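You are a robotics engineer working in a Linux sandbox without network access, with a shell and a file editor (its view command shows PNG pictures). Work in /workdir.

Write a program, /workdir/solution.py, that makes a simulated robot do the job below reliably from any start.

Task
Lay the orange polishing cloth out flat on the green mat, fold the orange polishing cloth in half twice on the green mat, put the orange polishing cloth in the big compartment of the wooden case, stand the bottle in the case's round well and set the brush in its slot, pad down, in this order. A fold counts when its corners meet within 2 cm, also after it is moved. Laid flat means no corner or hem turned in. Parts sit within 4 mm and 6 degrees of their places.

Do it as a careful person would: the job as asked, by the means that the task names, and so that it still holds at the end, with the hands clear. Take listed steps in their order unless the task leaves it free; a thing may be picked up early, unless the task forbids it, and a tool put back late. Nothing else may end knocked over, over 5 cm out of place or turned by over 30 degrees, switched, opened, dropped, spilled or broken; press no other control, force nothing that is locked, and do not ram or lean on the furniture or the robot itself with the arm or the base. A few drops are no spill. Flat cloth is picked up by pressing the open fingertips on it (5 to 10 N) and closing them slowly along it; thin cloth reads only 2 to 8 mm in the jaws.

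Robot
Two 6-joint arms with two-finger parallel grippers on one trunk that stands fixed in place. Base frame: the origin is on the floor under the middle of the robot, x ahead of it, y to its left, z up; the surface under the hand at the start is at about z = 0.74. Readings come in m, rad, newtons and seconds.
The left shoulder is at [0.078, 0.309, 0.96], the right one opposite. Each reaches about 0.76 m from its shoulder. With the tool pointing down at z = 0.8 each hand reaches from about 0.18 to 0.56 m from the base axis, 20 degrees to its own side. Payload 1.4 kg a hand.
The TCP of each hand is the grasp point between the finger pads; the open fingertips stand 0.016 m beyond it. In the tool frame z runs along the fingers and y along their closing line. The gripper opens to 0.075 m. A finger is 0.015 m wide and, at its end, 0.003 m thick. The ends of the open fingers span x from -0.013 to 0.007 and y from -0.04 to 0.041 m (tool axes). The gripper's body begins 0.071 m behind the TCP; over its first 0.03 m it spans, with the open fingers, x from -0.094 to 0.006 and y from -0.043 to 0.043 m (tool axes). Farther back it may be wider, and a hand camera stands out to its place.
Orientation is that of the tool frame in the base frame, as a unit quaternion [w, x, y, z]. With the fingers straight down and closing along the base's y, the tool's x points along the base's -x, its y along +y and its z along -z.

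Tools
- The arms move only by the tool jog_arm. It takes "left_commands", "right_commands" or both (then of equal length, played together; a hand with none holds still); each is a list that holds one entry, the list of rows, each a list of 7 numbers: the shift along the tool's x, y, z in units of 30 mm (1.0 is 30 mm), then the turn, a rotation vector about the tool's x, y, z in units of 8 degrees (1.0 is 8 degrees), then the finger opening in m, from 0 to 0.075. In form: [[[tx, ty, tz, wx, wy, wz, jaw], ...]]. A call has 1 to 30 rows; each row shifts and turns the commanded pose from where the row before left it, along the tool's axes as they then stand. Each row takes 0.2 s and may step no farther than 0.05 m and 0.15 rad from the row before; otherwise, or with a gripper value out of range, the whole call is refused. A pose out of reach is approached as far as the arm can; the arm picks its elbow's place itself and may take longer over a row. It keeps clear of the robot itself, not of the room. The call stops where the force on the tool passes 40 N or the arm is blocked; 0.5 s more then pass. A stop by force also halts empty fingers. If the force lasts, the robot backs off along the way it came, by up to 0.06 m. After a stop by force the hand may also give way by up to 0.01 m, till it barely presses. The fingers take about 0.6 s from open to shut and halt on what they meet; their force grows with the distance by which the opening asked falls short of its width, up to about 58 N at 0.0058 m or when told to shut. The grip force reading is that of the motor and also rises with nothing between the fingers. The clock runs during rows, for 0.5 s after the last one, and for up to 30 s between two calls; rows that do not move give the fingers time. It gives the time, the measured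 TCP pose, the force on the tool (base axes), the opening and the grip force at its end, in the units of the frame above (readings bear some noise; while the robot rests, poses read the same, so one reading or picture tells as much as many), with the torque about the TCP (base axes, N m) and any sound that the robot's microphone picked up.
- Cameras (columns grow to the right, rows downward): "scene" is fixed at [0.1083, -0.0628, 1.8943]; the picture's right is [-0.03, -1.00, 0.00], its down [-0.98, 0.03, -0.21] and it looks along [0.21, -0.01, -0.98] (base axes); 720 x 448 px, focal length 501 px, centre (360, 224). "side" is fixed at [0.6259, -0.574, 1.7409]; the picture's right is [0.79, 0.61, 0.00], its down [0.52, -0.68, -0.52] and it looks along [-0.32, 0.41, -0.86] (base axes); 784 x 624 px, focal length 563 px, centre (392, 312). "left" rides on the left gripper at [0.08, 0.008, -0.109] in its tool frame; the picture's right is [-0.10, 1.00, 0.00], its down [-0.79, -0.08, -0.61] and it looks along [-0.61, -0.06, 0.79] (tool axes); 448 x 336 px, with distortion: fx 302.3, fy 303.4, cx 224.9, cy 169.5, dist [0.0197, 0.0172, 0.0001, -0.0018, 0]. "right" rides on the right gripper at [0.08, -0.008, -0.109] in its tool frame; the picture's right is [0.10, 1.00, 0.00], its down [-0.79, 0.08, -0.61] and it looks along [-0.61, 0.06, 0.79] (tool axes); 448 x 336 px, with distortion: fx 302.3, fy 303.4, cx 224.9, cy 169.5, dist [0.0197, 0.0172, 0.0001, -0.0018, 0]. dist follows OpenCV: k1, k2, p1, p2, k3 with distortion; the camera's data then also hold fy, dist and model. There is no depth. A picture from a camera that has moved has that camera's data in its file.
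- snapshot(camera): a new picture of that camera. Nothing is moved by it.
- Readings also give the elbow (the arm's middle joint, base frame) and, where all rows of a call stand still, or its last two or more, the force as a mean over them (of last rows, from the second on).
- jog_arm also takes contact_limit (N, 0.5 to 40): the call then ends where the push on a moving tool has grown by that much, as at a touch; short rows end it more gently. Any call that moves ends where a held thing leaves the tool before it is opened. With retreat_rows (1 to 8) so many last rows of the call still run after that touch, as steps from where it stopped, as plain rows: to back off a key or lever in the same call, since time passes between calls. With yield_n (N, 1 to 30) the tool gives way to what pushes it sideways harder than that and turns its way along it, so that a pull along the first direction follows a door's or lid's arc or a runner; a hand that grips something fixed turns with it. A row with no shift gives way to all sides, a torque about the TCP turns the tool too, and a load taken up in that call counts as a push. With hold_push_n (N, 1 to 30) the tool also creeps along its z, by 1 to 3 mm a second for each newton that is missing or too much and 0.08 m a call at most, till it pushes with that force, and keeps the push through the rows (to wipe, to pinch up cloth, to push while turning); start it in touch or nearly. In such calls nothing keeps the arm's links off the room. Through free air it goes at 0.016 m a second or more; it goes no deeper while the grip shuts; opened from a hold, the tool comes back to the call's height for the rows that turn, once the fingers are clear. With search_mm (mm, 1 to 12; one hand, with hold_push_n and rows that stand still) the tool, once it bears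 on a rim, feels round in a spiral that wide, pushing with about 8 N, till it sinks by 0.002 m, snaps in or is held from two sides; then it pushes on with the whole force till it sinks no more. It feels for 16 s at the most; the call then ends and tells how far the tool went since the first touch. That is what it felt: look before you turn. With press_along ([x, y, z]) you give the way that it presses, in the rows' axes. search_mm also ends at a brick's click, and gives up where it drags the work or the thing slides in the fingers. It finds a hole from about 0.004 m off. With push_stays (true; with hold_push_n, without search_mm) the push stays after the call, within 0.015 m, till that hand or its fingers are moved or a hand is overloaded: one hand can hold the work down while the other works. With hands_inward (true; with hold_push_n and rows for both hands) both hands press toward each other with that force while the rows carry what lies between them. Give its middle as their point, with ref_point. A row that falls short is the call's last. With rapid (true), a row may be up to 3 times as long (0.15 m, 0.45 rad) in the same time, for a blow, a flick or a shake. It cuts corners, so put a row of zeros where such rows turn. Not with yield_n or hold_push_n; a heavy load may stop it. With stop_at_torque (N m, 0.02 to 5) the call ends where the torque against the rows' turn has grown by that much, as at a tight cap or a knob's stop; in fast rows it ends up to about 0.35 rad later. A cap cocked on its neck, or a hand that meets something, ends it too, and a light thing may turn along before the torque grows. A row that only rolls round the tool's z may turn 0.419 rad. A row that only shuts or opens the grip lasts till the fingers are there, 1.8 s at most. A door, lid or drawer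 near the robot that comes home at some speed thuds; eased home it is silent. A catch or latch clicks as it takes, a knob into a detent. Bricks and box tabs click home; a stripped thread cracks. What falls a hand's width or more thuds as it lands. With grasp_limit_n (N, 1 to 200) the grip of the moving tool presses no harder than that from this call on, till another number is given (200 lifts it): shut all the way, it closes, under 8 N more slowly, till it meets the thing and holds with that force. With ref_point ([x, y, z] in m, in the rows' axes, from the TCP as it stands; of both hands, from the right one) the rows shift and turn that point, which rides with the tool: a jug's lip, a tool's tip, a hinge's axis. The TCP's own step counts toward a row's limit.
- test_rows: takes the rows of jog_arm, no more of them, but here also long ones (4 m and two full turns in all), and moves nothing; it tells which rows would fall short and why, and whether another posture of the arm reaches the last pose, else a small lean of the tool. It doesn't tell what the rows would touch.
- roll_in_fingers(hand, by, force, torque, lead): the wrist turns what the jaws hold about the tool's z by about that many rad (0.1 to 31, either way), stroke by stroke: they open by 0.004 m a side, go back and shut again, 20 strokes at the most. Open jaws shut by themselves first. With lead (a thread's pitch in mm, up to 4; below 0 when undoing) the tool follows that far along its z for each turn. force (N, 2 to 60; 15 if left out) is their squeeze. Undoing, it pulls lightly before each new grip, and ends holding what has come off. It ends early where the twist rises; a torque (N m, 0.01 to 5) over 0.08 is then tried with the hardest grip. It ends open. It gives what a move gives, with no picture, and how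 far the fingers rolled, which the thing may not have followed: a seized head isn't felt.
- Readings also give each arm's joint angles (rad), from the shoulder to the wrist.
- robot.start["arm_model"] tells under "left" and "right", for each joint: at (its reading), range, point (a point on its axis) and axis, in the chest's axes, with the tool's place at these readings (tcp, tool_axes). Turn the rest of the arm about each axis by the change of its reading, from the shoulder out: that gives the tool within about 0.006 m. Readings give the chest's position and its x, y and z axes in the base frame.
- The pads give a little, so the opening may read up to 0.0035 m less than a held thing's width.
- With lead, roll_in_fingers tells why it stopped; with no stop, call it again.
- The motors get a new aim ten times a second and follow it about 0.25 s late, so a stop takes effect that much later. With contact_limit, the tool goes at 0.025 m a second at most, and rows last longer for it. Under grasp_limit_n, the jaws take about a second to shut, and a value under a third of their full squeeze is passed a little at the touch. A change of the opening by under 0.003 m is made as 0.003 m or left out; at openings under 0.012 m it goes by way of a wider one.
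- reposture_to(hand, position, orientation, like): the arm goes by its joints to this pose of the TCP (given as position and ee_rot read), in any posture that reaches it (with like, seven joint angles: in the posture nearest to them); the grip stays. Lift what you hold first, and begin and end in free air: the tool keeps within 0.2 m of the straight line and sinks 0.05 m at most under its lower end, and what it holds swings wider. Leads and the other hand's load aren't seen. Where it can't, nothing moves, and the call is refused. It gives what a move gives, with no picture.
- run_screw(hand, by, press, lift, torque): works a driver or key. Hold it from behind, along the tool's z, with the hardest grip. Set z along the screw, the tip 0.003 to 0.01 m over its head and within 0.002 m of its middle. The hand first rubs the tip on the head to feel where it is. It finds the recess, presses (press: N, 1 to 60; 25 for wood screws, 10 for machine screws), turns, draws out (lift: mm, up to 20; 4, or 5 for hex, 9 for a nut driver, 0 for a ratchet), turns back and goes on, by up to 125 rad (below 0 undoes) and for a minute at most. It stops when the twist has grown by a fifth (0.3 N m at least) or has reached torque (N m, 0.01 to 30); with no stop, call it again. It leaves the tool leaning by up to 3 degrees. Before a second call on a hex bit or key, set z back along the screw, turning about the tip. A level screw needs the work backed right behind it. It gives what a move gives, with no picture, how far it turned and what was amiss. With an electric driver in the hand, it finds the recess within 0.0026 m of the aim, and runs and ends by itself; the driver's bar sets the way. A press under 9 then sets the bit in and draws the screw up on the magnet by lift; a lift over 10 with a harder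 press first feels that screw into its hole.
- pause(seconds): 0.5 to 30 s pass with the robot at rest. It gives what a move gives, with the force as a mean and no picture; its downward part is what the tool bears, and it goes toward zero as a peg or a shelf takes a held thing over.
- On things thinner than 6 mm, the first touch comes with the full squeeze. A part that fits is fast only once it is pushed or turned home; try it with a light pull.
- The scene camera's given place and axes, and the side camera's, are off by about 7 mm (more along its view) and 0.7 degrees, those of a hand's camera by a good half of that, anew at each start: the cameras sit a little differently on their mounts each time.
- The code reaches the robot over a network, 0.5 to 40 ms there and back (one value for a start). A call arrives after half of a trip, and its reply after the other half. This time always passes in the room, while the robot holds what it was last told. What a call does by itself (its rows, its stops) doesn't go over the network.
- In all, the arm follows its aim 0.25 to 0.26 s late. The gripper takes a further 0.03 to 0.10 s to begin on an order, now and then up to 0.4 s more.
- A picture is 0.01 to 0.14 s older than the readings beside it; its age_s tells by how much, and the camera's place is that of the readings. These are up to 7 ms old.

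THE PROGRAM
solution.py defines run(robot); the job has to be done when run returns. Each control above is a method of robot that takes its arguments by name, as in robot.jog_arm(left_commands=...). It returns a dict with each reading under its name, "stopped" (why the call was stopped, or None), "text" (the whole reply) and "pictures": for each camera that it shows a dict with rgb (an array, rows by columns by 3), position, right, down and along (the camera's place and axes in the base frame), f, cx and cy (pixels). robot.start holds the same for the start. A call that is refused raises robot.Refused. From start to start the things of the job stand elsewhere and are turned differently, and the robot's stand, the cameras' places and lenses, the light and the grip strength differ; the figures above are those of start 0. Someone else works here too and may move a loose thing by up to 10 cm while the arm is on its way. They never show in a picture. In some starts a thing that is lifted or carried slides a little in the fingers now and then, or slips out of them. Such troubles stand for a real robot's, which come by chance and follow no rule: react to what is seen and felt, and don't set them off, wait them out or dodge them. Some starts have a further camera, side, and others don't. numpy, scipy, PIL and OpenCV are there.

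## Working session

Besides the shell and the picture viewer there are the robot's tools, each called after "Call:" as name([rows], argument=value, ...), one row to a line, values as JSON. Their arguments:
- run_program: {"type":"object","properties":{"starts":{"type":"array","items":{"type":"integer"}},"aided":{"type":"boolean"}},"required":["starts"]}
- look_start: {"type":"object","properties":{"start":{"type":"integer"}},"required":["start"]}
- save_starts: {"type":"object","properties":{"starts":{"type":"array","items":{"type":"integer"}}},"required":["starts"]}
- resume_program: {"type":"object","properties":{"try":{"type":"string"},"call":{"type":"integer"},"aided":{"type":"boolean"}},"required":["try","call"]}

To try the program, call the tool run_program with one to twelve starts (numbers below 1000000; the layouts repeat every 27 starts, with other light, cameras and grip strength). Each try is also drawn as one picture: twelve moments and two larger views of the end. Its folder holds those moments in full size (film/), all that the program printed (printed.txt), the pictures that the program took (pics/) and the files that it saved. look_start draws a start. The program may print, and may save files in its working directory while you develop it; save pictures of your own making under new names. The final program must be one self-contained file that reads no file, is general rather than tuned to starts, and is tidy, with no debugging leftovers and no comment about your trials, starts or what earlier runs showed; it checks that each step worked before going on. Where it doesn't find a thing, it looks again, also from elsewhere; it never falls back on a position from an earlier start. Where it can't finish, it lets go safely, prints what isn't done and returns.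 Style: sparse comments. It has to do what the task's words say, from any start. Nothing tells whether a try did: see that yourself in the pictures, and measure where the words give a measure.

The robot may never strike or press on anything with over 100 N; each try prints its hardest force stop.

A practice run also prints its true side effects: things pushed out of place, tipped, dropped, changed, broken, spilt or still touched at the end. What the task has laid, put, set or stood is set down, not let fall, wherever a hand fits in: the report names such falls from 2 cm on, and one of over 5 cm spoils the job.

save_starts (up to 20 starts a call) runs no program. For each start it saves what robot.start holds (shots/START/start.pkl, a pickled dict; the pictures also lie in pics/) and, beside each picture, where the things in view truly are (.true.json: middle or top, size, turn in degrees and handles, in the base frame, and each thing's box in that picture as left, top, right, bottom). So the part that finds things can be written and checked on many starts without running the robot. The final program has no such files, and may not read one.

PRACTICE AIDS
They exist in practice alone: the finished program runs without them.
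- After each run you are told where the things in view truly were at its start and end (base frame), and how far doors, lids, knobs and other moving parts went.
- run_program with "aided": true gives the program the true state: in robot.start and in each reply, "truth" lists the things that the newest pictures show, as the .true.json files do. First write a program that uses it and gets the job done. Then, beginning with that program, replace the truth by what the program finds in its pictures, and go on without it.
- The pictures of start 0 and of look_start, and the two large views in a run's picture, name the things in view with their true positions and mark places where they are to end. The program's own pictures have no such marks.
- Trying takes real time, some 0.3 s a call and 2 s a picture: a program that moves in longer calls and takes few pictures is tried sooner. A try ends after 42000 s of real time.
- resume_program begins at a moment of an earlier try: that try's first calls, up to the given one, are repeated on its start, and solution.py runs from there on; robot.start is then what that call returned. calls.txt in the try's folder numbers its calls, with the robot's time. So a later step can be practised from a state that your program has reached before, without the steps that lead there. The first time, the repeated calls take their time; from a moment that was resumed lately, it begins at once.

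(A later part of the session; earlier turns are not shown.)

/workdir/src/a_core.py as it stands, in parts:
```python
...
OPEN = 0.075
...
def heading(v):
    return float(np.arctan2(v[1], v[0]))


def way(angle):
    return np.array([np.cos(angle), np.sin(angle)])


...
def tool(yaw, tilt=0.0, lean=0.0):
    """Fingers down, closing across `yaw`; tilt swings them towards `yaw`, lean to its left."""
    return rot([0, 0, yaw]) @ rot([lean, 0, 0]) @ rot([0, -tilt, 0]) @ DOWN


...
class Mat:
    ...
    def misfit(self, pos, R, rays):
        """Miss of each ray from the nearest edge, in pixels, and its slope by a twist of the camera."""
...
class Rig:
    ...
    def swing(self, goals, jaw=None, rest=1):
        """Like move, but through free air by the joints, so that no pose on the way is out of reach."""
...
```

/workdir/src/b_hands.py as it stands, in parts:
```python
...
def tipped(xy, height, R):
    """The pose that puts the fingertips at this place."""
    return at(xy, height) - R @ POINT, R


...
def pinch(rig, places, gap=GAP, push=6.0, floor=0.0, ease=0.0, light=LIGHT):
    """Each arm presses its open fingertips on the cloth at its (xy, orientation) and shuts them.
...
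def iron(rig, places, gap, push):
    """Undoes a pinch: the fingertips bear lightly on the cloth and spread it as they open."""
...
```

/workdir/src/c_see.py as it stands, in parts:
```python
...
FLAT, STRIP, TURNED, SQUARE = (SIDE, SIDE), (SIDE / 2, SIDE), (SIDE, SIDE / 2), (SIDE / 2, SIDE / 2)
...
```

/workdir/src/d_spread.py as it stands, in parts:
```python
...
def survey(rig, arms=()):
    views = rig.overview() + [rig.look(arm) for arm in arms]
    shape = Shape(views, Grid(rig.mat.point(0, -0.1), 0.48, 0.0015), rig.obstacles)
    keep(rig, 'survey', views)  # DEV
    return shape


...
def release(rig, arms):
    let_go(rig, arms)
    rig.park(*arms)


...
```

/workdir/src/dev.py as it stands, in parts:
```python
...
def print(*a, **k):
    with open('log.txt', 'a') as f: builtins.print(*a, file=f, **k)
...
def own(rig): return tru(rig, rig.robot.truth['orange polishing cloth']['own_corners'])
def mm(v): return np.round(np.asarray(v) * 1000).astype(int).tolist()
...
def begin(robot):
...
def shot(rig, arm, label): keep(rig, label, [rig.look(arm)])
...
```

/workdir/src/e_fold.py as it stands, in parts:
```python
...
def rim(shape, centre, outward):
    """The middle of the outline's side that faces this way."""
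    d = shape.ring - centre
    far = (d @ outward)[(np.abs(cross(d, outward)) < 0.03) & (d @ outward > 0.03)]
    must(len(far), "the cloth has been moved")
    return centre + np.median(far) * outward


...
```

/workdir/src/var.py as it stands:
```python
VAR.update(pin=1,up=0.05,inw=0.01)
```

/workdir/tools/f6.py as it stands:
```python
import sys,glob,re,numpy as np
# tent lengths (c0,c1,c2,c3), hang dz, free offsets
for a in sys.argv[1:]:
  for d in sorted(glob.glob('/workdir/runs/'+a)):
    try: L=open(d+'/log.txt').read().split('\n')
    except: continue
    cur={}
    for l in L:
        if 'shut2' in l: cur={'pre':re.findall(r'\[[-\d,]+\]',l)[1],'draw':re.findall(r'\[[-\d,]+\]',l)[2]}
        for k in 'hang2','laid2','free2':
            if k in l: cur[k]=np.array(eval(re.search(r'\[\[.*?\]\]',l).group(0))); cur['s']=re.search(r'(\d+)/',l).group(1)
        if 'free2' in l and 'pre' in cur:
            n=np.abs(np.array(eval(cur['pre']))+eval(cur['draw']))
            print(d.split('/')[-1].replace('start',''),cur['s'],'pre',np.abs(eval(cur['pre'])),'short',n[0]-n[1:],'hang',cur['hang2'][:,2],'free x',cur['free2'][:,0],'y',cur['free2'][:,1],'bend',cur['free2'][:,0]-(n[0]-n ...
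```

```bash
cd /workdir && cat src/b_hands.py src/c_see.py
```

```text
# ---------------------------------------------------------------- fingertips on the table

POINT = np.array([0.005, 0, TIP])
HULL = np.array([[0.115, 0.03, -0.085], [0.115, -0.03, -0.085], [-0.094, 0.043, -0.071],
                 [-0.094, -0.043, -0.071], [0.006, 0.043, -0.071], [0.006, -0.043, -0.071]])
BALLS = np.array([[-0.01, 0, -0.035, 0.028], [-0.045, 0, -0.1, 0.055], [-0.045, 0, -0.165, 0.067],
                  [-0.05, 0, -0.23, 0.065], [0.085, 0, -0.11, 0.035]])
ROLL = 1.8
GAP = 0.046
LIGHT = 0.3


def tipped(xy, height, R):
    """The pose that puts the fingertips at this place."""
    return at(xy, height) - R @ POINT, R


def tip(arm):
    p, R = arm.pose
    return p + R @ POINT - at([0, 0])


def facing(R):
    """The yaw of an orientation, whatever its lean."""
    axis = np.cross(R[:, 2], -UP)
    upright = rot(unit(axis) * np.arctan2(norm(axis), -R[2, 2])) @ R
    return heading(-upright[:, 0])


def clearance(rig, pose):
    """How far the gripper's body and camera keep off the table, the things on it and the trunk."""
    p, R = pose
    hull = p + HULL @ R.T - at([0, 0])
    gaps = hull[:, 2]
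    for centre, half, top in rig.obstacles:
        gaps = np.minimum(gaps, np.maximum((np.abs(hull[:, :2] - centre) - half).max(1) - 0.012, hull[:, 2] - top))
    wrist, lens = p + R @ WRIST, p + R @ BALLS[4, :3]
    return np.array([gaps.min() - 0.008, max(wrist[0] - 0.22, wrist[2] - 1.03),
                     max(lens[0] - 0.2, lens[2] - 0.93, abs(lens[1]) - 0.38)])


def clear(rig, pose):
    return clearance(rig, pose).min() > 0


def apart(poses):
    """The gap between the two hands."""
    sets = []
    for arm, (p, R) in poses.items():
        pivots = arm.chain(arm.joints((p, R))[0])[1]
        sets.append((np.vstack([p + BALLS[:, :3] @ R.T, pivots[3], (pivots[2] + pivots[3]) / 2]),
                     np.r_[BALLS[:, 3], 0.053, 0.045]))
    (a, ra), (b, rb) = sets
    return (np.linalg.norm(a[:, None] - b, axis=2) - ra[:, None] - rb).min()


def rollable(arm, xy, yaw):
    return arm.bearing(xy) + np.clip(wrap(yaw - arm.bearing(xy)), -ROLL, ROLL)


def reach(rig, arm, xy, height, yaw, least=0.0, skew=0.0):
    """Fingertips at this place, leaning by `least` or as much more as is needed; `skew` keeps the wrist to its side."""
    out = arm.bearing(xy) - arm.sign * skew
    axis = np.array([np.sin(out), -np.cos(out), 0])
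    upright, best = tool(rollable(arm, xy, yaw)), None
    for tilt in np.r_[np.arange(least, 1.45, 0.04), np.arange(least - 0.04, -0.6, -0.04)]:
        pose = tipped(xy, height, rot(tilt * axis) @ upright)
        margin = arm.margin(pose) if clear(rig, pose) else -9
        if margin > 0.12:
            return pose
        if best is None or margin > best[0]:
            best = margin, pose
    return best[1]


def nearest(rig, arm, xy, height, R, beside=None):
    """Fingertips at this place, the tool turned from R no more than joints, trunk and the other hand's pose demand."""
    ideal = tipped(xy, height, R)
    shift, turned = arm.nominal(ideal)[0] - ideal[0], arm.nominal(ideal)[1]

    def misses(change):
        pose = tipped(xy, height, rot(change) @ R)
        room = apart({arm: pose, rig.other(arm): beside}) - 0.03 if beside else 0
        slack = arm.joints((pose[0] + shift, rot(change) @ turned))[1] - 0.12
        return np.r_[change * [1, 1, 1.5], 15 * np.minimum(np.r_[slack, 6 * clearance(rig, pose), 6 * room], 0)]

    return tipped(xy, height, rot(least_squares(misses, np.zeros(3), xtol=1e-3).x) @ R)


def carry(rig, paths, speed=0.2, least=0.3, skew=0.0, **options):
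    """Takes fingertips through waypoints (x, y, height, yaw); `least` and `skew` hold for both hands, or come in pairs."""
    least, skew = (dict(zip(rig.arms, np.broadcast_to(value, 2))) for value in (least, skew))
    last = {arm: np.r_[arm.aim[0] + arm.aim[1] @ POINT - at([0, 0]), facing(arm.aim[1])] for arm in paths}
    tilt = {arm: np.arccos(min(1, -arm.aim[1][2, 2])) for arm in paths}
    goals = {arm: [] for arm in paths}
    for i in range(max(len(path) for path in paths.values())):
        ends = {arm: np.array(path[min(i, len(path) - 1)], float) for arm, path in paths.items()}
        for arm in paths:
            for w in (last[arm], ends[arm]):
                w[3] = rollable(arm, w, w[3])
        count = max(max(norm(ends[a][:3] - last[a][:3]) / (0.2 * speed), abs(ends[a][3] - last[a][3]) / 0.11)
                    for a in paths)
        count = max(1, int(np.ceil(count)))
        for arm, k in product(paths, range(count)):
            w = last[arm] + (ends[arm] - last[arm]) * (k + 1) / count
            tilt[arm] += np.clip(least[arm] - tilt[arm], -0.07, 0.07)
            goals[arm].append(reach(rig, arm, w[:2], w[2], w[3], tilt[arm], skew[arm]))
        last = ends
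    return rig.move(goals, speed=0.21, **options)


def pinch_tool(rig, arm, xy, ridge, slack=0.7, least=0.0, beside=None, flips=(0, np.pi)):
    """An orientation that sets both fingertips down, about `ridge` running between them, or None."""
    out, other = arm.bearing(xy), rig.other(arm)
    options = product(flips, np.linspace(-slack, slack, 2 * int(slack / 0.1) + 1), np.arange(least, 0.66, 0.05))
    options = sorted(options, key=lambda o: 2 * abs(o[1]) + 1.2 * o[2] + 0.3 * abs(wrap(ridge + o[0] + o[1] - out)))
    for (margin, room), (flip, turn, tilt) in product(((0.1, 0.04), (0.1, 0.015), (0.04, 0.015)), options):
        yaw = ridge + flip + turn
        if abs(wrap(yaw - out)) < ROLL + 0.15 * (len(flips) == 1):
            R = tool(yaw, tilt * np.sign(np.cos(yaw - out)))
            low = tipped(xy, 0, R)
            if (arm.margin(low) > margin and arm.margin(tipped(xy, 0.03, R)) > margin - 0.02 and clear(rig, low)
                    and apart({arm: low, other: beside or other.aim}) > room):
                return R
    return None


def hover(rig, places, gap, height=0.07):
    """Holds each hand over its place so that its camera has the place in sight."""
    poses = {}
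    for arm, (xy, R) in places.items():
        sight = R @ unit([-0.36, 0, 1])
        p = at(xy) - R @ arm.lens
        poses[arm] = p + sight * (TABLE + height - (p + R @ POINT)[2]) / sight[2], R
        if arm.margin(poses[arm]) < 0.02 or not clear(rig, poses[arm]):
            poses[arm] = reach(rig, arm, xy, height, facing(R), np.arccos(min(1, -R[2, 2])))
    return rig.swing(poses, jaw=gap)


def pinch(rig, places, gap=GAP, push=6.0, floor=0.0, ease=0.0, light=LIGHT):
    """Each arm presses its open fingertips on the cloth at its (xy, orientation) and shuts them.
    At the opening `ease` they stop pressing: the ridge then stands, and stays in their middle."""
    def bear(steps):
        rig.send({arm: [(arm.pressing(tipped(xy, floor, R), force), jaw) for force, jaw in steps]
                  for arm, (xy, R) in places.items()})
        if gap > 0.07: print('   jog', *['%s x%.1f z%.1f l%.1f' % (a.side[0], 1e3 * (tip(a)[0] - xy[0]), 1e3 * tip(a)[2], np.degrees(rotvec(a.pose[1] @ R.T)[1])) for a, (xy, R) in places.items()])  # DEV

    down = {arm: [tipped(xy, floor + h, R) for h in (0.03, 0.008)] for arm, (xy, R) in places.items()}
    if not rig.move(down, speed=0.12, jaw=gap):
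        return None
    bear([(force, gap) for force in np.linspace(0, push, 4)])
    if ease:
        bear([(push, jaw) for jaw in np.linspace(gap, ease, int((gap - ease) / 0.005) + 1)[1:]] + [(light, ease)] * 3)
        bear([(light, jaw) for jaw in np.linspace(ease, 0, 5)[1:]])
    else:
        rig.grip(list(places), 0, 4 if gap < 0.061 and push < 9 else 12)
    rig.move({arm: tipped(xy, floor + 0.015, R) for arm, (xy, R) in places.items()}, speed=0.1)
    return all([clasps(arm) for arm in places])


def clasps(arm):
    """Whether there is cloth in the shut jaws; if so, each move from now on watches that it stays."""
    arm.holding = 0.0007 if arm.width > 0.0007 else 0.0
    return bool(arm.holding)


def unclasp(rig, arms, gap):
    for arm in arms:
        arm.holding = 0.0
    rig.grip(arms, gap, 2)


def back_off(rig, arms):
    """Draws each hand back along its fingers and up."""
    poses = {arm: arm.aim for arm in arms if tip(arm)[2] < 0.13}
    if poses:
        rig.swing({arm: (p - 0.04 * R[:, 2] + UP * max(0.01, 0.06 - tip(arm)[2]), R) for arm, (p, R) in poses.items()})


def let_go(rig, arms, gap=0.025):
    unclasp(rig, arms, gap)
    back_off(rig, arms)


def iron(rig, places, gap, push):
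    """Undoes a pinch: the fingertips bear lightly on the cloth and spread it as they open."""
    rig.move({arm: tipped(xy, 0.006, R) for arm, (xy, R) in places.items()}, speed=0.1)
    for arm in places:
        arm.holding = 0.0
    rig.send({arm: [(arm.pressing(tipped(xy, 0, R), push), t * gap) for t in (0, 0, 0.25, 0.5, 0.75, 1, 1)]
              for arm, (xy, R) in places.items()})
    rig.move({arm: [tipped(xy, h, R) for h in (0.01, 0.04)] for arm, (xy, R) in places.items()}, speed=0.12)


def stroke(rig, strokes):
    """Each arm sets its shut fingertips on the cloth and drags it along its (from, to)."""
    def along(arm, share, height):
        start, end = strokes[arm]
        return nearest(rig, arm, start + (end - start) * share, height, tools[arm])

    tools = {}
    for arm, (start, end) in strokes.items():
        far = max(start, end, key=lambda xy: norm(xy - arm.base))
        yaw = arm.bearing(far) - 1.5 * arm.sign * (norm(far - arm.base) > 0.57)
        tools[arm] = reach(rig, arm, far, 0.01, yaw, 0.3)[1]
    above = {arm: reach(rig, arm, strokes[arm][0], 0.06, facing(R), np.arccos(-R[2, 2])) for arm, R in tools.items()}
    stages = above, *({arm: along(arm, share, 0) for arm in tools} for share in (0, 1))
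    must(min(map(apart, stages)) > 0.015, "there is no room for both hands")
    must(rig.swing(above, jaw=0))
    must(rig.move({arm: [along(arm, 0, height) for height in (0.03, 0.006)] for arm in tools}, speed=0.12))
    count = 1 + int(max(norm(end - start) for start, end in strokes.values()) / 0.01)
    shares = np.r_[0, 0, np.arange(1, count + 1) / count, 1]
    must(rig.send({arm: [(arm.pressing(along(arm, t, 0), 3.0), 0) for t in shares] for arm in tools}))
    rig.move({arm: [along(arm, 1, height) for height in (0.01, 0.03)] for arm in tools}, speed=0.12)
    rig.park()


# ---------------------------------------------------------------- seeing the cloth

SIDE = 0.254
FLAT, STRIP, TURNED, SQUARE = (SIDE, SIDE), (SIDE / 2, SIDE), (SIDE, SIDE / 2), (SIDE / 2, SIDE / 2)


def grow(mask, size):
    return cv2.dilate(mask.astype(np.uint8), np.ones((size, size), np.uint8)) > 0


def cloth_pixels(view, dimmest=-1.2):
    """Masks of the cloth and of the bare table or mat; everything else hides the table."""
    red, yellow, light = np.moveaxis(chroma(view.rgb) - view.wood, -1, 0)
    cloth = (red > 0.09 + 0.3 * np.maximum(yellow, 0)) & (light > dimmest)
    mat = red < -0.42
    border = grow(cloth, 5) & grow(mat, 5)
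    cloth |= border & (red > -0.1) & (yellow > -0.25) & ~grow(~cloth & ~border & (np.abs(red) < 0.1), 3)
    bare = (mat | border | (np.abs(red - 0.3 * yellow) < 0.1) & (yellow > -0.17) & (light > -1.1)) & ~cloth
    return cloth & (view.hidden == 0), bare & (view.hidden == 0)


class Corner:
    """A bend of the outline, with straight lines fitted to both its sides."""

    def __init__(self, shape, index):
        ring, step = shape.ring, shape.spacing
        self.index = index
        self.sides, self.lengths, lines, rough, known = [], [], [], [], []
        for sense in (1, -1):
            run = (index + sense * np.arange(int(0.27 / step))) % len(ring)
            near = slice(int(0.007 / step), int(0.034 / step))
            mean, along = fit_line(ring[run[near]])
            lines.append((mean, along))
            rough.append(np.std(cross(along, ring[run[near]] - mean)))
            known.append(shape.sure[run[:near.stop]].mean())
            length = 0.034
            while length < 0.26 and shape.sure[run[int(length / step)]]:
                points = ring[run[near.start:int((length + 0.008) / step)]]
                mean, along = fit_line(points)
                if np.abs(cross(along, points - mean)).max() > 0.002 + 0.015 * length:
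                    break
                length += 0.008
            self.sides.append(lines[-1][1])
            self.lengths.append(length)
        (p, u), (q, v) = lines
        self.angle = np.arccos(np.clip(u @ v, -1, 1))
        self.xy = p + u * cross(q - p, v) / cross(u, v) if abs(cross(u, v)) > 0.3 else ring[index]
        self.inward = unit(u + v)
        self.blunt = np.linalg.norm(ring - self.xy, axis=1).min()
        self.rough, self.known = max(rough), min(known)
        self.cost = ((self.angle - np.pi / 2) / 0.17) ** 2 + (self.blunt / (0.001 + shape.grain)) ** 2
        self.cost += (self.rough / 0.0007) ** 2 + 10 * (1 - self.known) + sum(0.03 / n for n in self.lengths)


def cross(a, b):
    return a[..., 0] * b[..., 1] - a[..., 1] * b[..., 0]


def fit_line(points):
    mean = points.mean(0)
    along = np.linalg.svd(points - mean, full_matrices=False)[2][0]
    return mean, along * np.sign(along @ (points[-1] - points[0]) + 1e-12)


class Shape:
    """The cloth's outline on the table, as these views show it."""

    def __init__(self, views, grid, hidden=(), height=0.001, dimmest=-1.2):
        self.grid, points = grid, grid.points(height)
        seen, free = [], []
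        for view in views:
            cloth, bare = cloth_pixels(view, dimmest)
            seen.append(view.sample(cv2.GaussianBlur(cloth.astype(np.float32), (0, 0), 0.6), points))
            free.append(view.sample(cv2.GaussianBlur(bare.astype(np.float32), (0, 0), 0.6), points))
        self.grain = min(norm(v.pos - points[len(points) // 2, len(points) // 2]) / v.K[0, 0] for v in views)
        self.bare = np.max(free, 0) > 0.5
        mask = (np.max(seen, 0) > 0.5) & ~self.bare
        for centre, half, _ in hidden:
            mask &= (np.abs(grid.xy - centre) > half).any(-1)
        self.mask = ndi.binary_fill_holes(largest(ndi.binary_opening(mask, iterations=1)))
        self.area = self.mask.sum() * grid.step ** 2
        self.corners = []
        if self.area < 0.001:
            return
        self.centre = grid.xy[self.mask].mean(0)
        ring = cv2.findContours(self.mask.astype(np.uint8), cv2.RETR_EXTERNAL, cv2.CHAIN_APPROX_NONE)[0][0][:, 0, ::-1]
        ring = ndi.gaussian_filter1d(grid.origin + ring * grid.step, 1.0, axis=0, mode="wrap")
        run = np.r_[0, np.cumsum(np.linalg.norm(np.roll(ring, -1, 0) - ring, axis=1))]
        self.spacing = 0.001
        even = np.arange(0, run[-1], self.spacing)
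        ring = np.stack([np.interp(even, run, np.r_[c, c[0]]) for c in ring.T], 1)
        self.ring = ring = ring if cross(ring, np.roll(ring, -1, 0)).sum() > 0 else ring[::-1]
        along = unit(np.roll(ring, -8, 0) - np.roll(ring, 8, 0))
        self.inward = np.c_[-along[:, 1], along[:, 0]]
        self.sure = grid.value(self.bare, ring - self.inward * (0.002 + 1.5 * self.grain)) > 0.5
        ahead, behind = unit(np.roll(ring, -18, 0) - ring), unit(ring - np.roll(ring, 18, 0))
        bend = np.arctan2(cross(behind, ahead), (behind * ahead).sum(1))
        peaks = np.nonzero((bend > 0.6) & (bend == ndi.maximum_filter1d(bend, 25, mode="wrap")))[0]
        self.corners = sorted((Corner(self, i) for i in peaks), key=lambda c: c.cost)

    def depth(self):
        """How far each place lies inside the outline."""
        return (ndi.distance_transform_edt(self.mask) - ndi.distance_transform_edt(~self.mask)) * self.grid.step

    def deepest(self, among=True):
        return self.grid.xy.reshape(-1, 2)[np.argmax(self.depth() * among)]

    def box(self):
        """The four outermost points, by their signs along x and y, and how far the outline strays from their sides."""
        yaw = wrap(np.radians(cv2.minAreaRect(self.ring.astype(np.float32))[2]), np.pi / 2)
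        keys = (1, 1), (-1, 1), (-1, -1), (1, -1)
        points = np.array([self.ring[np.argmax(self.ring @ way(yaw + heading(key)))] for key in keys])
        outside = cross(self.ring[:, None] - points, unit(np.roll(points, -1, 0) - points)).max(1)
        return dict(zip(keys, points)), np.abs(outside).max()

    def misfit(self, size, curl=0.0):
        """The pose of the rectangle of this size that fits best, and the outline's greatest distance from it.
        Corners that curl up look short, so they get this allowance."""
        centre, half = self.centre, np.array(size) / 2
        yaw = wrap(np.radians(cv2.minAreaRect(self.ring.astype(np.float32))[2]), np.pi / 2)
        for _ in range(4):
            axes = rot([0, 0, yaw])[:2, :2]
            local = (self.ring - centre) @ axes
            over = np.abs(local) - half
            out = axes.T[np.argmax(over, 1)] * np.sign(local[np.arange(len(local)), np.argmax(over, 1)])[:, None]
            step = np.linalg.lstsq(np.c_[out, cross(self.ring - centre, out)], over.max(1), rcond=None)[0]
            centre, yaw = centre + step[:2], yaw + step[2]
        blunt = [np.linalg.norm(local - half * key, axis=1).min() - self.grain for key in product((-1, 1), repeat=2)]
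        stray = np.abs(over.max(1)) - curl * (over.min(1) > -0.03)
        return centre, yaw, max(stray.max(), max(blunt) - curl)

    def chamfer(self, size):
        """How far the bluntest corner falls short of where its hems would meet."""
        centre, yaw, _ = self.misfit(size)
        gaps = []
        for key in product((-1, 1), repeat=2):
            over = (self.ring - centre) @ rot([0, 0, yaw])[:2, :2] * key - np.array(size) / 2
            hems = [np.median(over[(over[:, k] > -0.04) & (np.abs(over[:, 1 - k] + 0.035) < 0.012), k]) for k in (0, 1)]
            gaps.append((sum(hems) - over.sum(1).max()) / np.sqrt(2))
        return max(gaps)

    def skew(self):
        """By how much the far hem of the flat cloth is shifted to the left of the near one."""
        centre, yaw, _ = self.misfit(FLAT)
        x, y = ((self.grid.xy[self.mask] - centre) @ rot([0, 0, yaw])[:2, :2]).T
        return SIDE * np.corrcoef(x, y)[0, 1]

    def fits(self, size, within):
        return self.area > 0.7 * size[0] * size[1] and self.misfit(size)[2] < within
```

```bash
cd /workdir && cat tools/f5.py | head -30; python3 tools/f5.py '210_*' 2>&1 | head -60; python3 tools/f6.py '210_*' | head -40; cat src/exp92.py src/exp95.py tools/v96.sh
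```

```text
import sys,re,glob
import numpy as np
rows=[]
for pat in sys.argv[1:]:
  for d in sorted(glob.glob('/workdir/runs/'+pat)):
    t={}; n=0
    for l in open(d+'/log.txt'):
        m=re.match(r'.*tent (\w) \[(\d+), (\d+)\] true \[(-?\d+), (-?\d+)\]',l)
        if m: t[m.group(1)]=list(map(int,m.groups()[1:])); n+=0.5
        m=re.match(r'.*free1 +\S+ \[\[(-?\d+),(-?\d+),-?\d+\],\[(-?\d+),(-?\d+),-?\d+\],\[(-?\d+),(-?\d+)',l)
        if m and len(t)==2:
            g=list(map(int,m.groups())); print(d.split('/')[-1],n,t['l'],t['r'],(g[0],g[1]),(g[2]-g[4],g[3]-g[5])); t={}; n=0
210_start81 1.0 [106, 107, 103, -107] [107, 104, 106, -102] (-2, 5) (-4, 5)
210_start81 1.0 [102, 107, 101, -107] [107, 102, 99, -103] (-2, -1) (-1, 4)
210_start83 1.0 [104, 106, 103, -101] [108, 103, 99, -100] (-11, 0) (-6, 9)
210_start83 1.0 [108, 108, 96, -102] [108, 107, 108, -104] (-3, 6) (-6, 1)
210_start84 1.0 [101, 108, 98, -104] [108, 105, 105, -100] (0, 7) (-6, 9)
210_start84 1.0 [104, 106, 105, -101] [108, 108, 102, -102] (5, -2) (-1, 12)
210_start85 1.0 [103, 110, 105, -106] [109, 104, 109, -99] (-5, 2) (-5, 1)
210_start86 1.0 [103, 107, 105, -108] [110, 104, 105, -102] (-2, -2) (-1, -3)
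210_start86 1.0 [103, 108, 104, -107] [109, 105, 107, -106] (-3, -2) (-4, 0)
210_start87 1.0 [103, 108, 104, -108] [108, 102, 107, -102] (-1, 1) (-5, 4)
210_start87 1.0 [103, 109, 102, -105] [109, 100, 105, -106] (0, 0) (-2, 1)
210_start89 1.0 [107, 105, 102, -104] [108, 104, 109, -103] (-1, -2) (-4, 4)
210_start89 1.0 [102, 106, 102, -107] [107, 103, 108, -102] (-4, 1) (-4, 3)
210_start90 1.0 [106, 107, 107, -101] [110, 105, 110, -101] (5, 2) (-5, 3)
210_start93 1.0 [103, 108, 104, -107] [107, 102, 107, -101] (-5, -1) (1, -3)
210_start95 1.0 [103, 109, 104, -110] [107, 106, 104, -105] (-7, -7) (2, -5)
210_start97 1.0 [103, 107, 99, -106] [108, 103, 105, -100] (0, 5) (-8, 8)
210_81 17 pre [123 126 123 129] short [-2 13  4] hang [ 1  4 -1] free x [ 1  9 16] y [-5  1 -5] bend [ 3 -4 12]
210_81 22 pre [127 121 121 125] short [12 19 15] hang [23 16 12] free x [17 19 12] y [-14 -10 -12] bend [ 5  0 -3]
210_83 41 pre [117 120 125 126] short [3 9 8] hang [17 20 13] free x [ 7 18 17] y [-15 -36 -37] bend [4 9 9]
210_84 21 pre [123 127 121 128] short [ 1  6 -7] hang [  4   1 -14] free x [ 0 15  0] y [-1  1 15] bend [-1  9  7]
210_84 23 pre [122 121 114 128] short [  6  10 -10] hang [ 10  10 -14] free x [  7   3 -12] y [  3 -10   7] bend [ 1 -7 -2]
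210_85 21 pre [127 126 124 126] short [-2 18  6] hang [ -6  -7 -26] free x [-2 12 -5] y [-2 -5  8] bend [  0  -6 -11]
210_86 39 pre [130 125 126 124] short [17 13 14] hang [14 11 10] free x [10 38 35] y [-2 -8 -7] bend [-7 25 21]
210_86 31 pre [130 124 123 123] short [15 10 11] hang [18 17 14] free x [15 29 25] y [ -7 -11  -9] bend [ 0 19 14]
210_87 7 pre [127 126 126 129] short [-3 -6 -8] hang [6 0 3] free x [1 6 4] y [-1 -3 -6] bend [ 4 12 12]
210_87 19 pre [126 126 127 128] short [ 1 -3 -7] hang [ 3 14 -2] free x [ 1 17 -1] y [ 1 -4  3] bend [ 0 20  6]
210_89 22 pre [130 125 127 128] short [-2  1  0] hang [ 1  2 -2] free x [-2  5  0] y [  2 -16 -20] bend [0 4 0]
210_89 10 pre [127 128 127 127] short [-1  8  7] hang [ 1  0 -3] free x [-1  9  7] y [-3 -4 -2] bend [0 1 0]
210_90 14 pre [125 122 125 128] short [4 9 6] hang [ 6  9 -1] free x [ 2 13  4] y [ 3 -5  3] bend [-2  4 -2]
210_93 33 pre [129 122 122 124] short [12 19 19] hang [19 23 18] free x [16 30 26] y [ -8 -13 -12] bend [ 4 11  7]
210_95 26 pre [131 123 130 125] short [12 11 11] hang [17 16 13] free x [14 24 16] y [-8 -9 -6] bend [ 2 13  5]
210_97 42 pre [127 131 120 127] short [ -1   7 -19] hang [  6   2 -24] free x [ -1   4 -27] y [-3 -4 24] bend [ 0 -3 -8]
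def main(robot):
    global LIMIT
    LIMIT = 850
    rig = begin(robot); locate_case(rig); VAR["n"] = int(rig.mat.centre[0] * 1e5)
    try:
      for attempt in range(20):
        try:
            shape = spread(rig, attempt > 0); say(rig, 'flat')
            LIMIT += 200
            try:
                fold_and_pack(rig, shape); say(rig, 'PACKED True %s' % spreadof(rig))
            finally: LIMIT -= 200
        except Setback as s: print('  again', s)
        if rig.robot.t > LIMIT - 130: break
        if not any(arm.holding for arm in rig.arms): fetch(rig)
    except Failed as f: print('FAILED', f)
    LIMIT = rig.robot.t + 260
    put_down(rig)
    stow(rig, Bottle); stow(rig, Brush)
    print('END', is_stowed(rig, Bottle)); rig.park()
def main(robot):
    global LIMIT
    LIMIT = 9999
    rig = begin(robot)
    shape = survey(rig)
    if shape.area > 0.024:
        shape = advance(rig, fold_twice, shape, TURNED, 0.016)
    shape = advance(rig, turn_square, shape, SQUARE, 0.03)
    is_square(rig, shape)
    advance(rig, pack, shape, SQUARE, 0.03)
    is_packed(rig); rel(rig, 'end', np.pi / 2, rig.left)
echo "VAR.update($1)" > src/var.py; echo "$2" >> src/var.py
python3 tools/build.py $(cat tools/ALL) ${EXP:-exp96} var @210_start86:221 @210_start93:227 @210_start81:195 @210_start87:238 @210_start97:397 @210_start84:179
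```

```bash
cd /workdir && head -12 src/x_single.py | cut -c1-170; for i in 70 71 73 76 77 78 80 81 83 84 87 88 89 90 91 93; do echo "--- exp$i: $(grep -h '^def ' src/exp$i.py | cut -c5-60 | tr '\n' ' ')"; done; grep -n '"""' src/old_fold.py | cut -c1-190; for b in 108 127 136 161 166 184 189 195 200 204; do echo "bak $b: $(grep -h -A1 '^def fold_twice\|^def second_fold\|^def fold_again' src_bak_$b/*.py | grep -v '^def\|^--' | cut -c1-150 | head -2)"; done
```

```text
TURN, SY = 0.8, -0.05
BEND2, RUN2, TRAIL2, HB2 = 0.08, 0.02, 0.1, 0.035
def smooth(rig, centre, yaw):
    """Both hands stroke the strip outwards from its middle."""
    def pose(arm, out, height):
        R = tool(yaw - arm.sign * np.pi / 2, np.interp(out, (0.05, 0.11), (0.6, 0.3)))
        return nearest(rig, arm, centre - 0.01 * way(yaw) + arm.sign * out * way(yaw + np.pi / 2), height, R)

    steps = [(0.075, 0.03, 0), (0.075, 0.01, 0), (0.075, 0, 0), (0.075, 0, 1.2), (0.075, 0, 2.5),
             *[(out, 0, 2.5) for out in np.linspace(0.075, 0.1, 5)], (0.1, 0.012, 0), (0.11, 0.04, 0), (0.14, 0.07, 0)]
    must(rig.swing({arm: pose(arm, 0.095, 0.05) for arm in rig.arms}, jaw=OPEN))
    rig.send({arm: [(arm.pressing(pose(arm, out, height), push), OPEN) for out, height, push in steps] for arm in rig.arms})
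--- exp70: fold_a(rig, shape, gap=0.046, ease=0.019, inset=0.02, le arch(rig, shape, wide, narrow, push): main(robot): 
--- exp71: trial(rig, name, steps): main(robot): 
--- exp73: smooth(rig, centre, yaw): trial(rig, name, steps, last=False): main(robot): 
--- exp76: main(robot): rel(rig, name, yaw): variants(rig, spot): 
--- exp77: main(robot): 
--- exp78: main(robot): 
--- exp80: form(rig, path, **options): cycle(rig, gap, spot, name, dip=0.0, skew=0.0, d=1, path main(robot): 
--- exp81: duo(rig, path, **options): front(rig, what, xy, arm=None): main(robot): 
--- exp83: main(robot): 
--- exp84: main(robot): 
--- exp87: main(robot): 
--- exp88: closeup(rig, arm, xy, floor, label): main(robot): 
--- exp89: closeup(rig, arm, xy, floor, label): main(robot): 
--- exp90: closeup(rig, arm, xy, floor, label): strip_order(rig): main(robot): 
--- exp91: meas(rig, what, cam='side'): pull(rig, k, more): main(robot): 
--- exp93: main(robot): 
9:    """Whether the hand's camera still finds the cloth where the survey did."""
20:    """Pinches up a ridge of the cloth at each arm's spot; `yaw` is the cloth's own."""
38:    """Both hands lift the cloth by its middle line and lay it down with one half on the other."""
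59:    """Draws both layers of a hem up into an arch under which a finger fits."""
71:    """Slides the left hand's lower finger under an edge and shuts the hand on it."""
96:    """Takes the left fingertips through (xy, height, lean), the hand leaning to the left at least that much."""
108:    """The left hand takes the strip's left end by its faces and lays it on the right end."""
141:    """Takes the folded cloth by its crease and draws it over the case's wall into the big compartment."""
bak 108:     """Both hands lift the strip by its middle line and, as one, lay half on half."""
    """The left hand takes the strip's left end by its faces and lays it on the right end."""
bak 127:     """The left hand gets hold of the middle of the strip, lifts it and lays half on half."""
    """The left hand takes the strip's left end by its faces and lays it on the right end."""
bak 136:     """The left hand lifts the middle of the strip's crease and the right one starts an arch at the hems. It then
bak 161:     """The left hand lifts the middle of the strip's crease and the right one starts an arch at the hems. It then
    """The left hand takes the strip's left end by its faces and lays it on the right end."""
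bak 166:     """The right hand gathers both layers of the strip at its middle and lays half on half."""
    """The left hand takes the strip's left end by its faces and lays it on the right end."""
bak 184: 
bak 189:     """The right hand gathers both layers of the strip at its middle and lays half on half."""
    """The left hand takes the strip's left end by its faces and lays it on the right end."""
bak 195:     """The right hand gathers both layers of the strip at its middle and lays half on half."""
    """The left hand takes the strip's left end by its faces and lays it on the right end."""
bak 200:     """The right hand pinches both layers of the strip at its middle and lays half on half."""
    """The left hand takes the strip's left end by its faces and lays it on the right end."""
bak 204:     fold(rig, shape, DOUBLE, -0.03)
    """The left hand takes the strip's left end by its faces and lays it on the right end."""
```

```bash
cd /workdir && cat > src/exp100.py <<'EOF'
def cycle(rig, off, gap, outs, tilts, push):
    c = own(rig)[rig.order]
    shape = survey(rig); c0 = own(rig)[rig.order]
    centre = shape.misfit(TURNED)[0]; across = way(shape.misfit(TURNED)[1] + np.pi / 2)
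    centre = np.mean([rim(shape, centre, way(heading(across) + side * np.pi / 2)) for side in (1, -1)], 0)
    centre = (rim(shape, centre, across) + rim(shape, centre, -across)) / 2
    fwd = way(heading(across) - np.pi / 2)
    places = {arm: (centre + off * fwd + arm.sign * out * across, tool(heading(-arm.sign * across), tilt)) for arm, out, tilt in zip(rig.arms, outs, tilts)}
    rig.swing({arm: tipped(centre + arm.sign * 0.116 * across, 0.06, R) for arm, (xy, R) in places.items()}, jaw=gap)
    pinch(rig, places, gap, push, ease=0.019, light=4)
    shot(rig, rig.right, 'f'); c1 = own(rig)[rig.order]
    L = lambda c: mm(np.abs((c[:, :2] - centre - off * fwd) @ fwd))
    print('CYC', mm([off, gap, outs[1]]), push, 'pre', L(c0), mm((c0[[1, 2], :2] - c0[[0, 3], :2]) @ across), 'post', L(c1), mm((c1[[1, 2], :2] - c1[[0, 3], :2]) @ across), 'w', mm([a.width * 10 for a in rig.arms]))
    iron(rig, places, min(gap + 0.004, OPEN), 4)
    release(rig, rig.arms)
def main(robot):
    global LIMIT
    LIMIT = 9999
    rig = begin(robot)
    A, B = ((0.05, 0.046), (0.47, 0.65)), ((0.05, 0.015), (0.65, 0.8))
    for off, gap, (outs, tilts), push in [(0, OPEN, A, 16), (0, OPEN, A, 16), (-0.005, OPEN, A, 16), (0.005, OPEN, A, 16), (0, 0.06, A, 16), (0, OPEN, B, 16)]:
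        cycle(rig, off, gap, outs, tilts, push)
EOF
EXP=exp100 sh tools/v96.sh "light=4,lean=0"
```

```text
(no output)
```

Call:
resume_program(try="210_start86", call=221, aided=true)

```text
start 86: the program ran to its end; ended at 552 s after 102 calls; force stops 0; side effects: none; picture: runs/235_start86/film.png
truly, at the start (base frame, m): orange polishing cloth middle [0.467, -0.252, 0.757], its own corners [[0.46, -0.149, 0.741], [0.478, -0.227, 0.741], [0.525, -0.346, 0.741], [0.504, -0.221, 0.75]], 23% lying open; green mat top [0.475, 0.045, 0.74], turned -90.0 degrees; big compartment of the wooden case top [0.435, 0.398, 0.75], turned -90.0 degrees; cleaner bottle middle [0.495, 0.646, 0.789], turned -20.0 degrees; record brush middle [0.399, 0.532, 0.76], turned -81.0 degrees; cleaning job tray middle [0.435, 0.41, 0.747], turned -90.0 degrees; wooden case middle [0.435, 0.368, 0.758], turned -90.0 degrees
truly, at the end (base frame, m): orange polishing cloth middle [0.451, -0.012, 0.742], its own corners [[0.316, -0.037, 0.743], [0.56, -0.098, 0.743], [0.554, -0.1, 0.743], [0.314, -0.029, 0.742]], 50% lying open; green mat top [0.475, 0.045, 0.74], turned -90.0 degrees; big compartment of the wooden case top [0.435, 0.398, 0.75], turned -90.0 degrees; cleaner bottle middle [0.495, 0.646, 0.789], turned -20.0 degrees; record brush middle [0.399, 0.532, 0.76], turned -81.0 degrees; cleaning job tray middle [0.435, 0.41, 0.747], turned -90.0 degrees; wooden case middle [0.435, 0.368, 0.758], turned -90.0 degrees; channel one fader middle [0.435, -0.597, 0.789], slid to 0.0 (shut 0.0, open 0.07); channel two fader middle [0.431, -0.628, 0.789], slid to 0.008 (shut 0.0, open 0.07); channel three fader middle [0.416, -0.655, 0.789],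 slid to 0.004 (shut 0.0, open 0.07); channel four fader middle [0.401, -0.681, 0.789], slid to 0.0 (shut 0.0, open 0.07); channel five fader middle [0.397, -0.712, 0.789], slid to 0.008 (shut 0.0, open 0.07); channel six fader middle [0.382, -0.738, 0.789], slid to 0.004 (shut 0.0, open 0.07); effect fader middle [0.367, -0.764, 0.789], slid to 0.0 (shut 0.0, open 0.07); group fader middle [0.354, -0.796, 0.789], slid to 0.0 (shut 0.0, open 0.07); mixer effect mute button middle [0.385, -0.79, 0.787], slid to -0.0 (shut 0.0, open 0.002)
truly, parts that move: channel one fader slides from 0 (shut) to 70 (open) mm: 0 at the start, 0 to 0 on the way, 0 at the end; channel two fader slides from 0 (shut) to 70 (open) mm: 8 at the start, 8 to 8 on the way, 8 at the end; channel three fader slides from 0 (shut) to 70 (open) mm: 4 at the start, 4 to 4 on the way, 4 at the end; channel four fader slides from 0 (shut) to 70 (open) mm: 0 at the start, 0 to 0 on the way, 0 at the end; channel five fader slides from 0 (shut) to 70 (open) mm: 8 at the start, 8 to 8 on the way, 8 at the end; channel six fader slides from 0 (shut) to 70 (open) mm: 4 at the start, 4 to 4 on the way, 4 at the end; effect fader slides from 0 (shut) to 70 (open) mm: 0 at the start, 0 to 0 on the way, 0 at the end; group fader slides from 0 (shut) to 70 (open) mm: 0 at the start, 0 to 0 on the way, 0 at the end
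```

Call:
resume_program(try="210_start93", call=227, aided=true)

```text
start 93: the program ran to its end; ended at 624 s after 102 calls; force stops 0; side effects: none; picture: runs/236_start93/film.png
truly, at the start (base frame, m): orange polishing cloth middle [0.416, -0.271, 0.757], its own corners [[0.419, -0.165, 0.741], [0.416, -0.246, 0.741], [0.467, -0.361, 0.741], [0.456, -0.253, 0.741]], 25% lying open; green mat top [0.475, -0.005, 0.74], turned -90.0 degrees; big compartment of the wooden case top [0.435, 0.348, 0.75], turned -90.0 degrees; cleaner bottle middle [0.471, 0.583, 0.789], turned -25.0 degrees; record brush middle [0.399, 0.482, 0.76], turned -81.0 degrees; cleaning job tray middle [0.435, 0.36, 0.747], turned -90.0 degrees; wooden case middle [0.435, 0.318, 0.758], turned -90.0 degrees
truly, at the end (base frame, m): orange polishing cloth middle [0.419, 0.004, 0.743], its own corners [[0.277, -0.011, 0.741], [0.519, -0.088, 0.741], [0.519, -0.088, 0.741], [0.289, -0.021, 0.742]], 49% lying open; green mat top [0.475, -0.005, 0.74], turned -90.0 degrees; big compartment of the wooden case top [0.435, 0.348, 0.75], turned -90.0 degrees; cleaner bottle middle [0.471, 0.583, 0.789], turned -25.0 degrees; record brush middle [0.399, 0.482, 0.76], turned -81.0 degrees; cleaning job tray middle [0.435, 0.36, 0.747], turned -90.0 degrees; wooden case middle [0.435, 0.318, 0.758], turned -90.0 degrees; channel one fader middle [0.435, -0.647, 0.789], slid to 0.0 (shut 0.0, open 0.07); channel two fader middle [0.431, -0.678, 0.789], slid to 0.008 (shut 0.0, open 0.07); channel three fader middle [0.416, -0.704, 0.789], slid to 0.004 (shut 0.0, open 0.07); channel four fader middle [0.401, -0.731, 0.789], slid to 0.0 (shut 0.0, open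 0.07); channel five fader middle [0.397, -0.762, 0.789], slid to 0.008 (shut 0.0, open 0.07); channel six fader middle [0.382, -0.788, 0.789], slid to 0.004 (shut 0.0, open 0.07)
truly, parts that move: channel one fader slides from 0 (shut) to 70 (open) mm: 0 at the start, 0 to 0 on the way, 0 at the end; channel two fader slides from 0 (shut) to 70 (open) mm: 8 at the start, 8 to 8 on the way, 8 at the end; channel three fader slides from 0 (shut) to 70 (open) mm: 4 at the start, 4 to 4 on the way, 4 at the end; channel four fader slides from 0 (shut) to 70 (open) mm: 0 at the start, 0 to 0 on the way, 0 at the end; channel five fader slides from 0 (shut) to 70 (open) mm: 8 at the start, 8 to 8 on the way, 8 at the end; channel six fader slides from 0 (shut) to 70 (open) mm: 4 at the start, 4 to 4 on the way, 4 at the end
```

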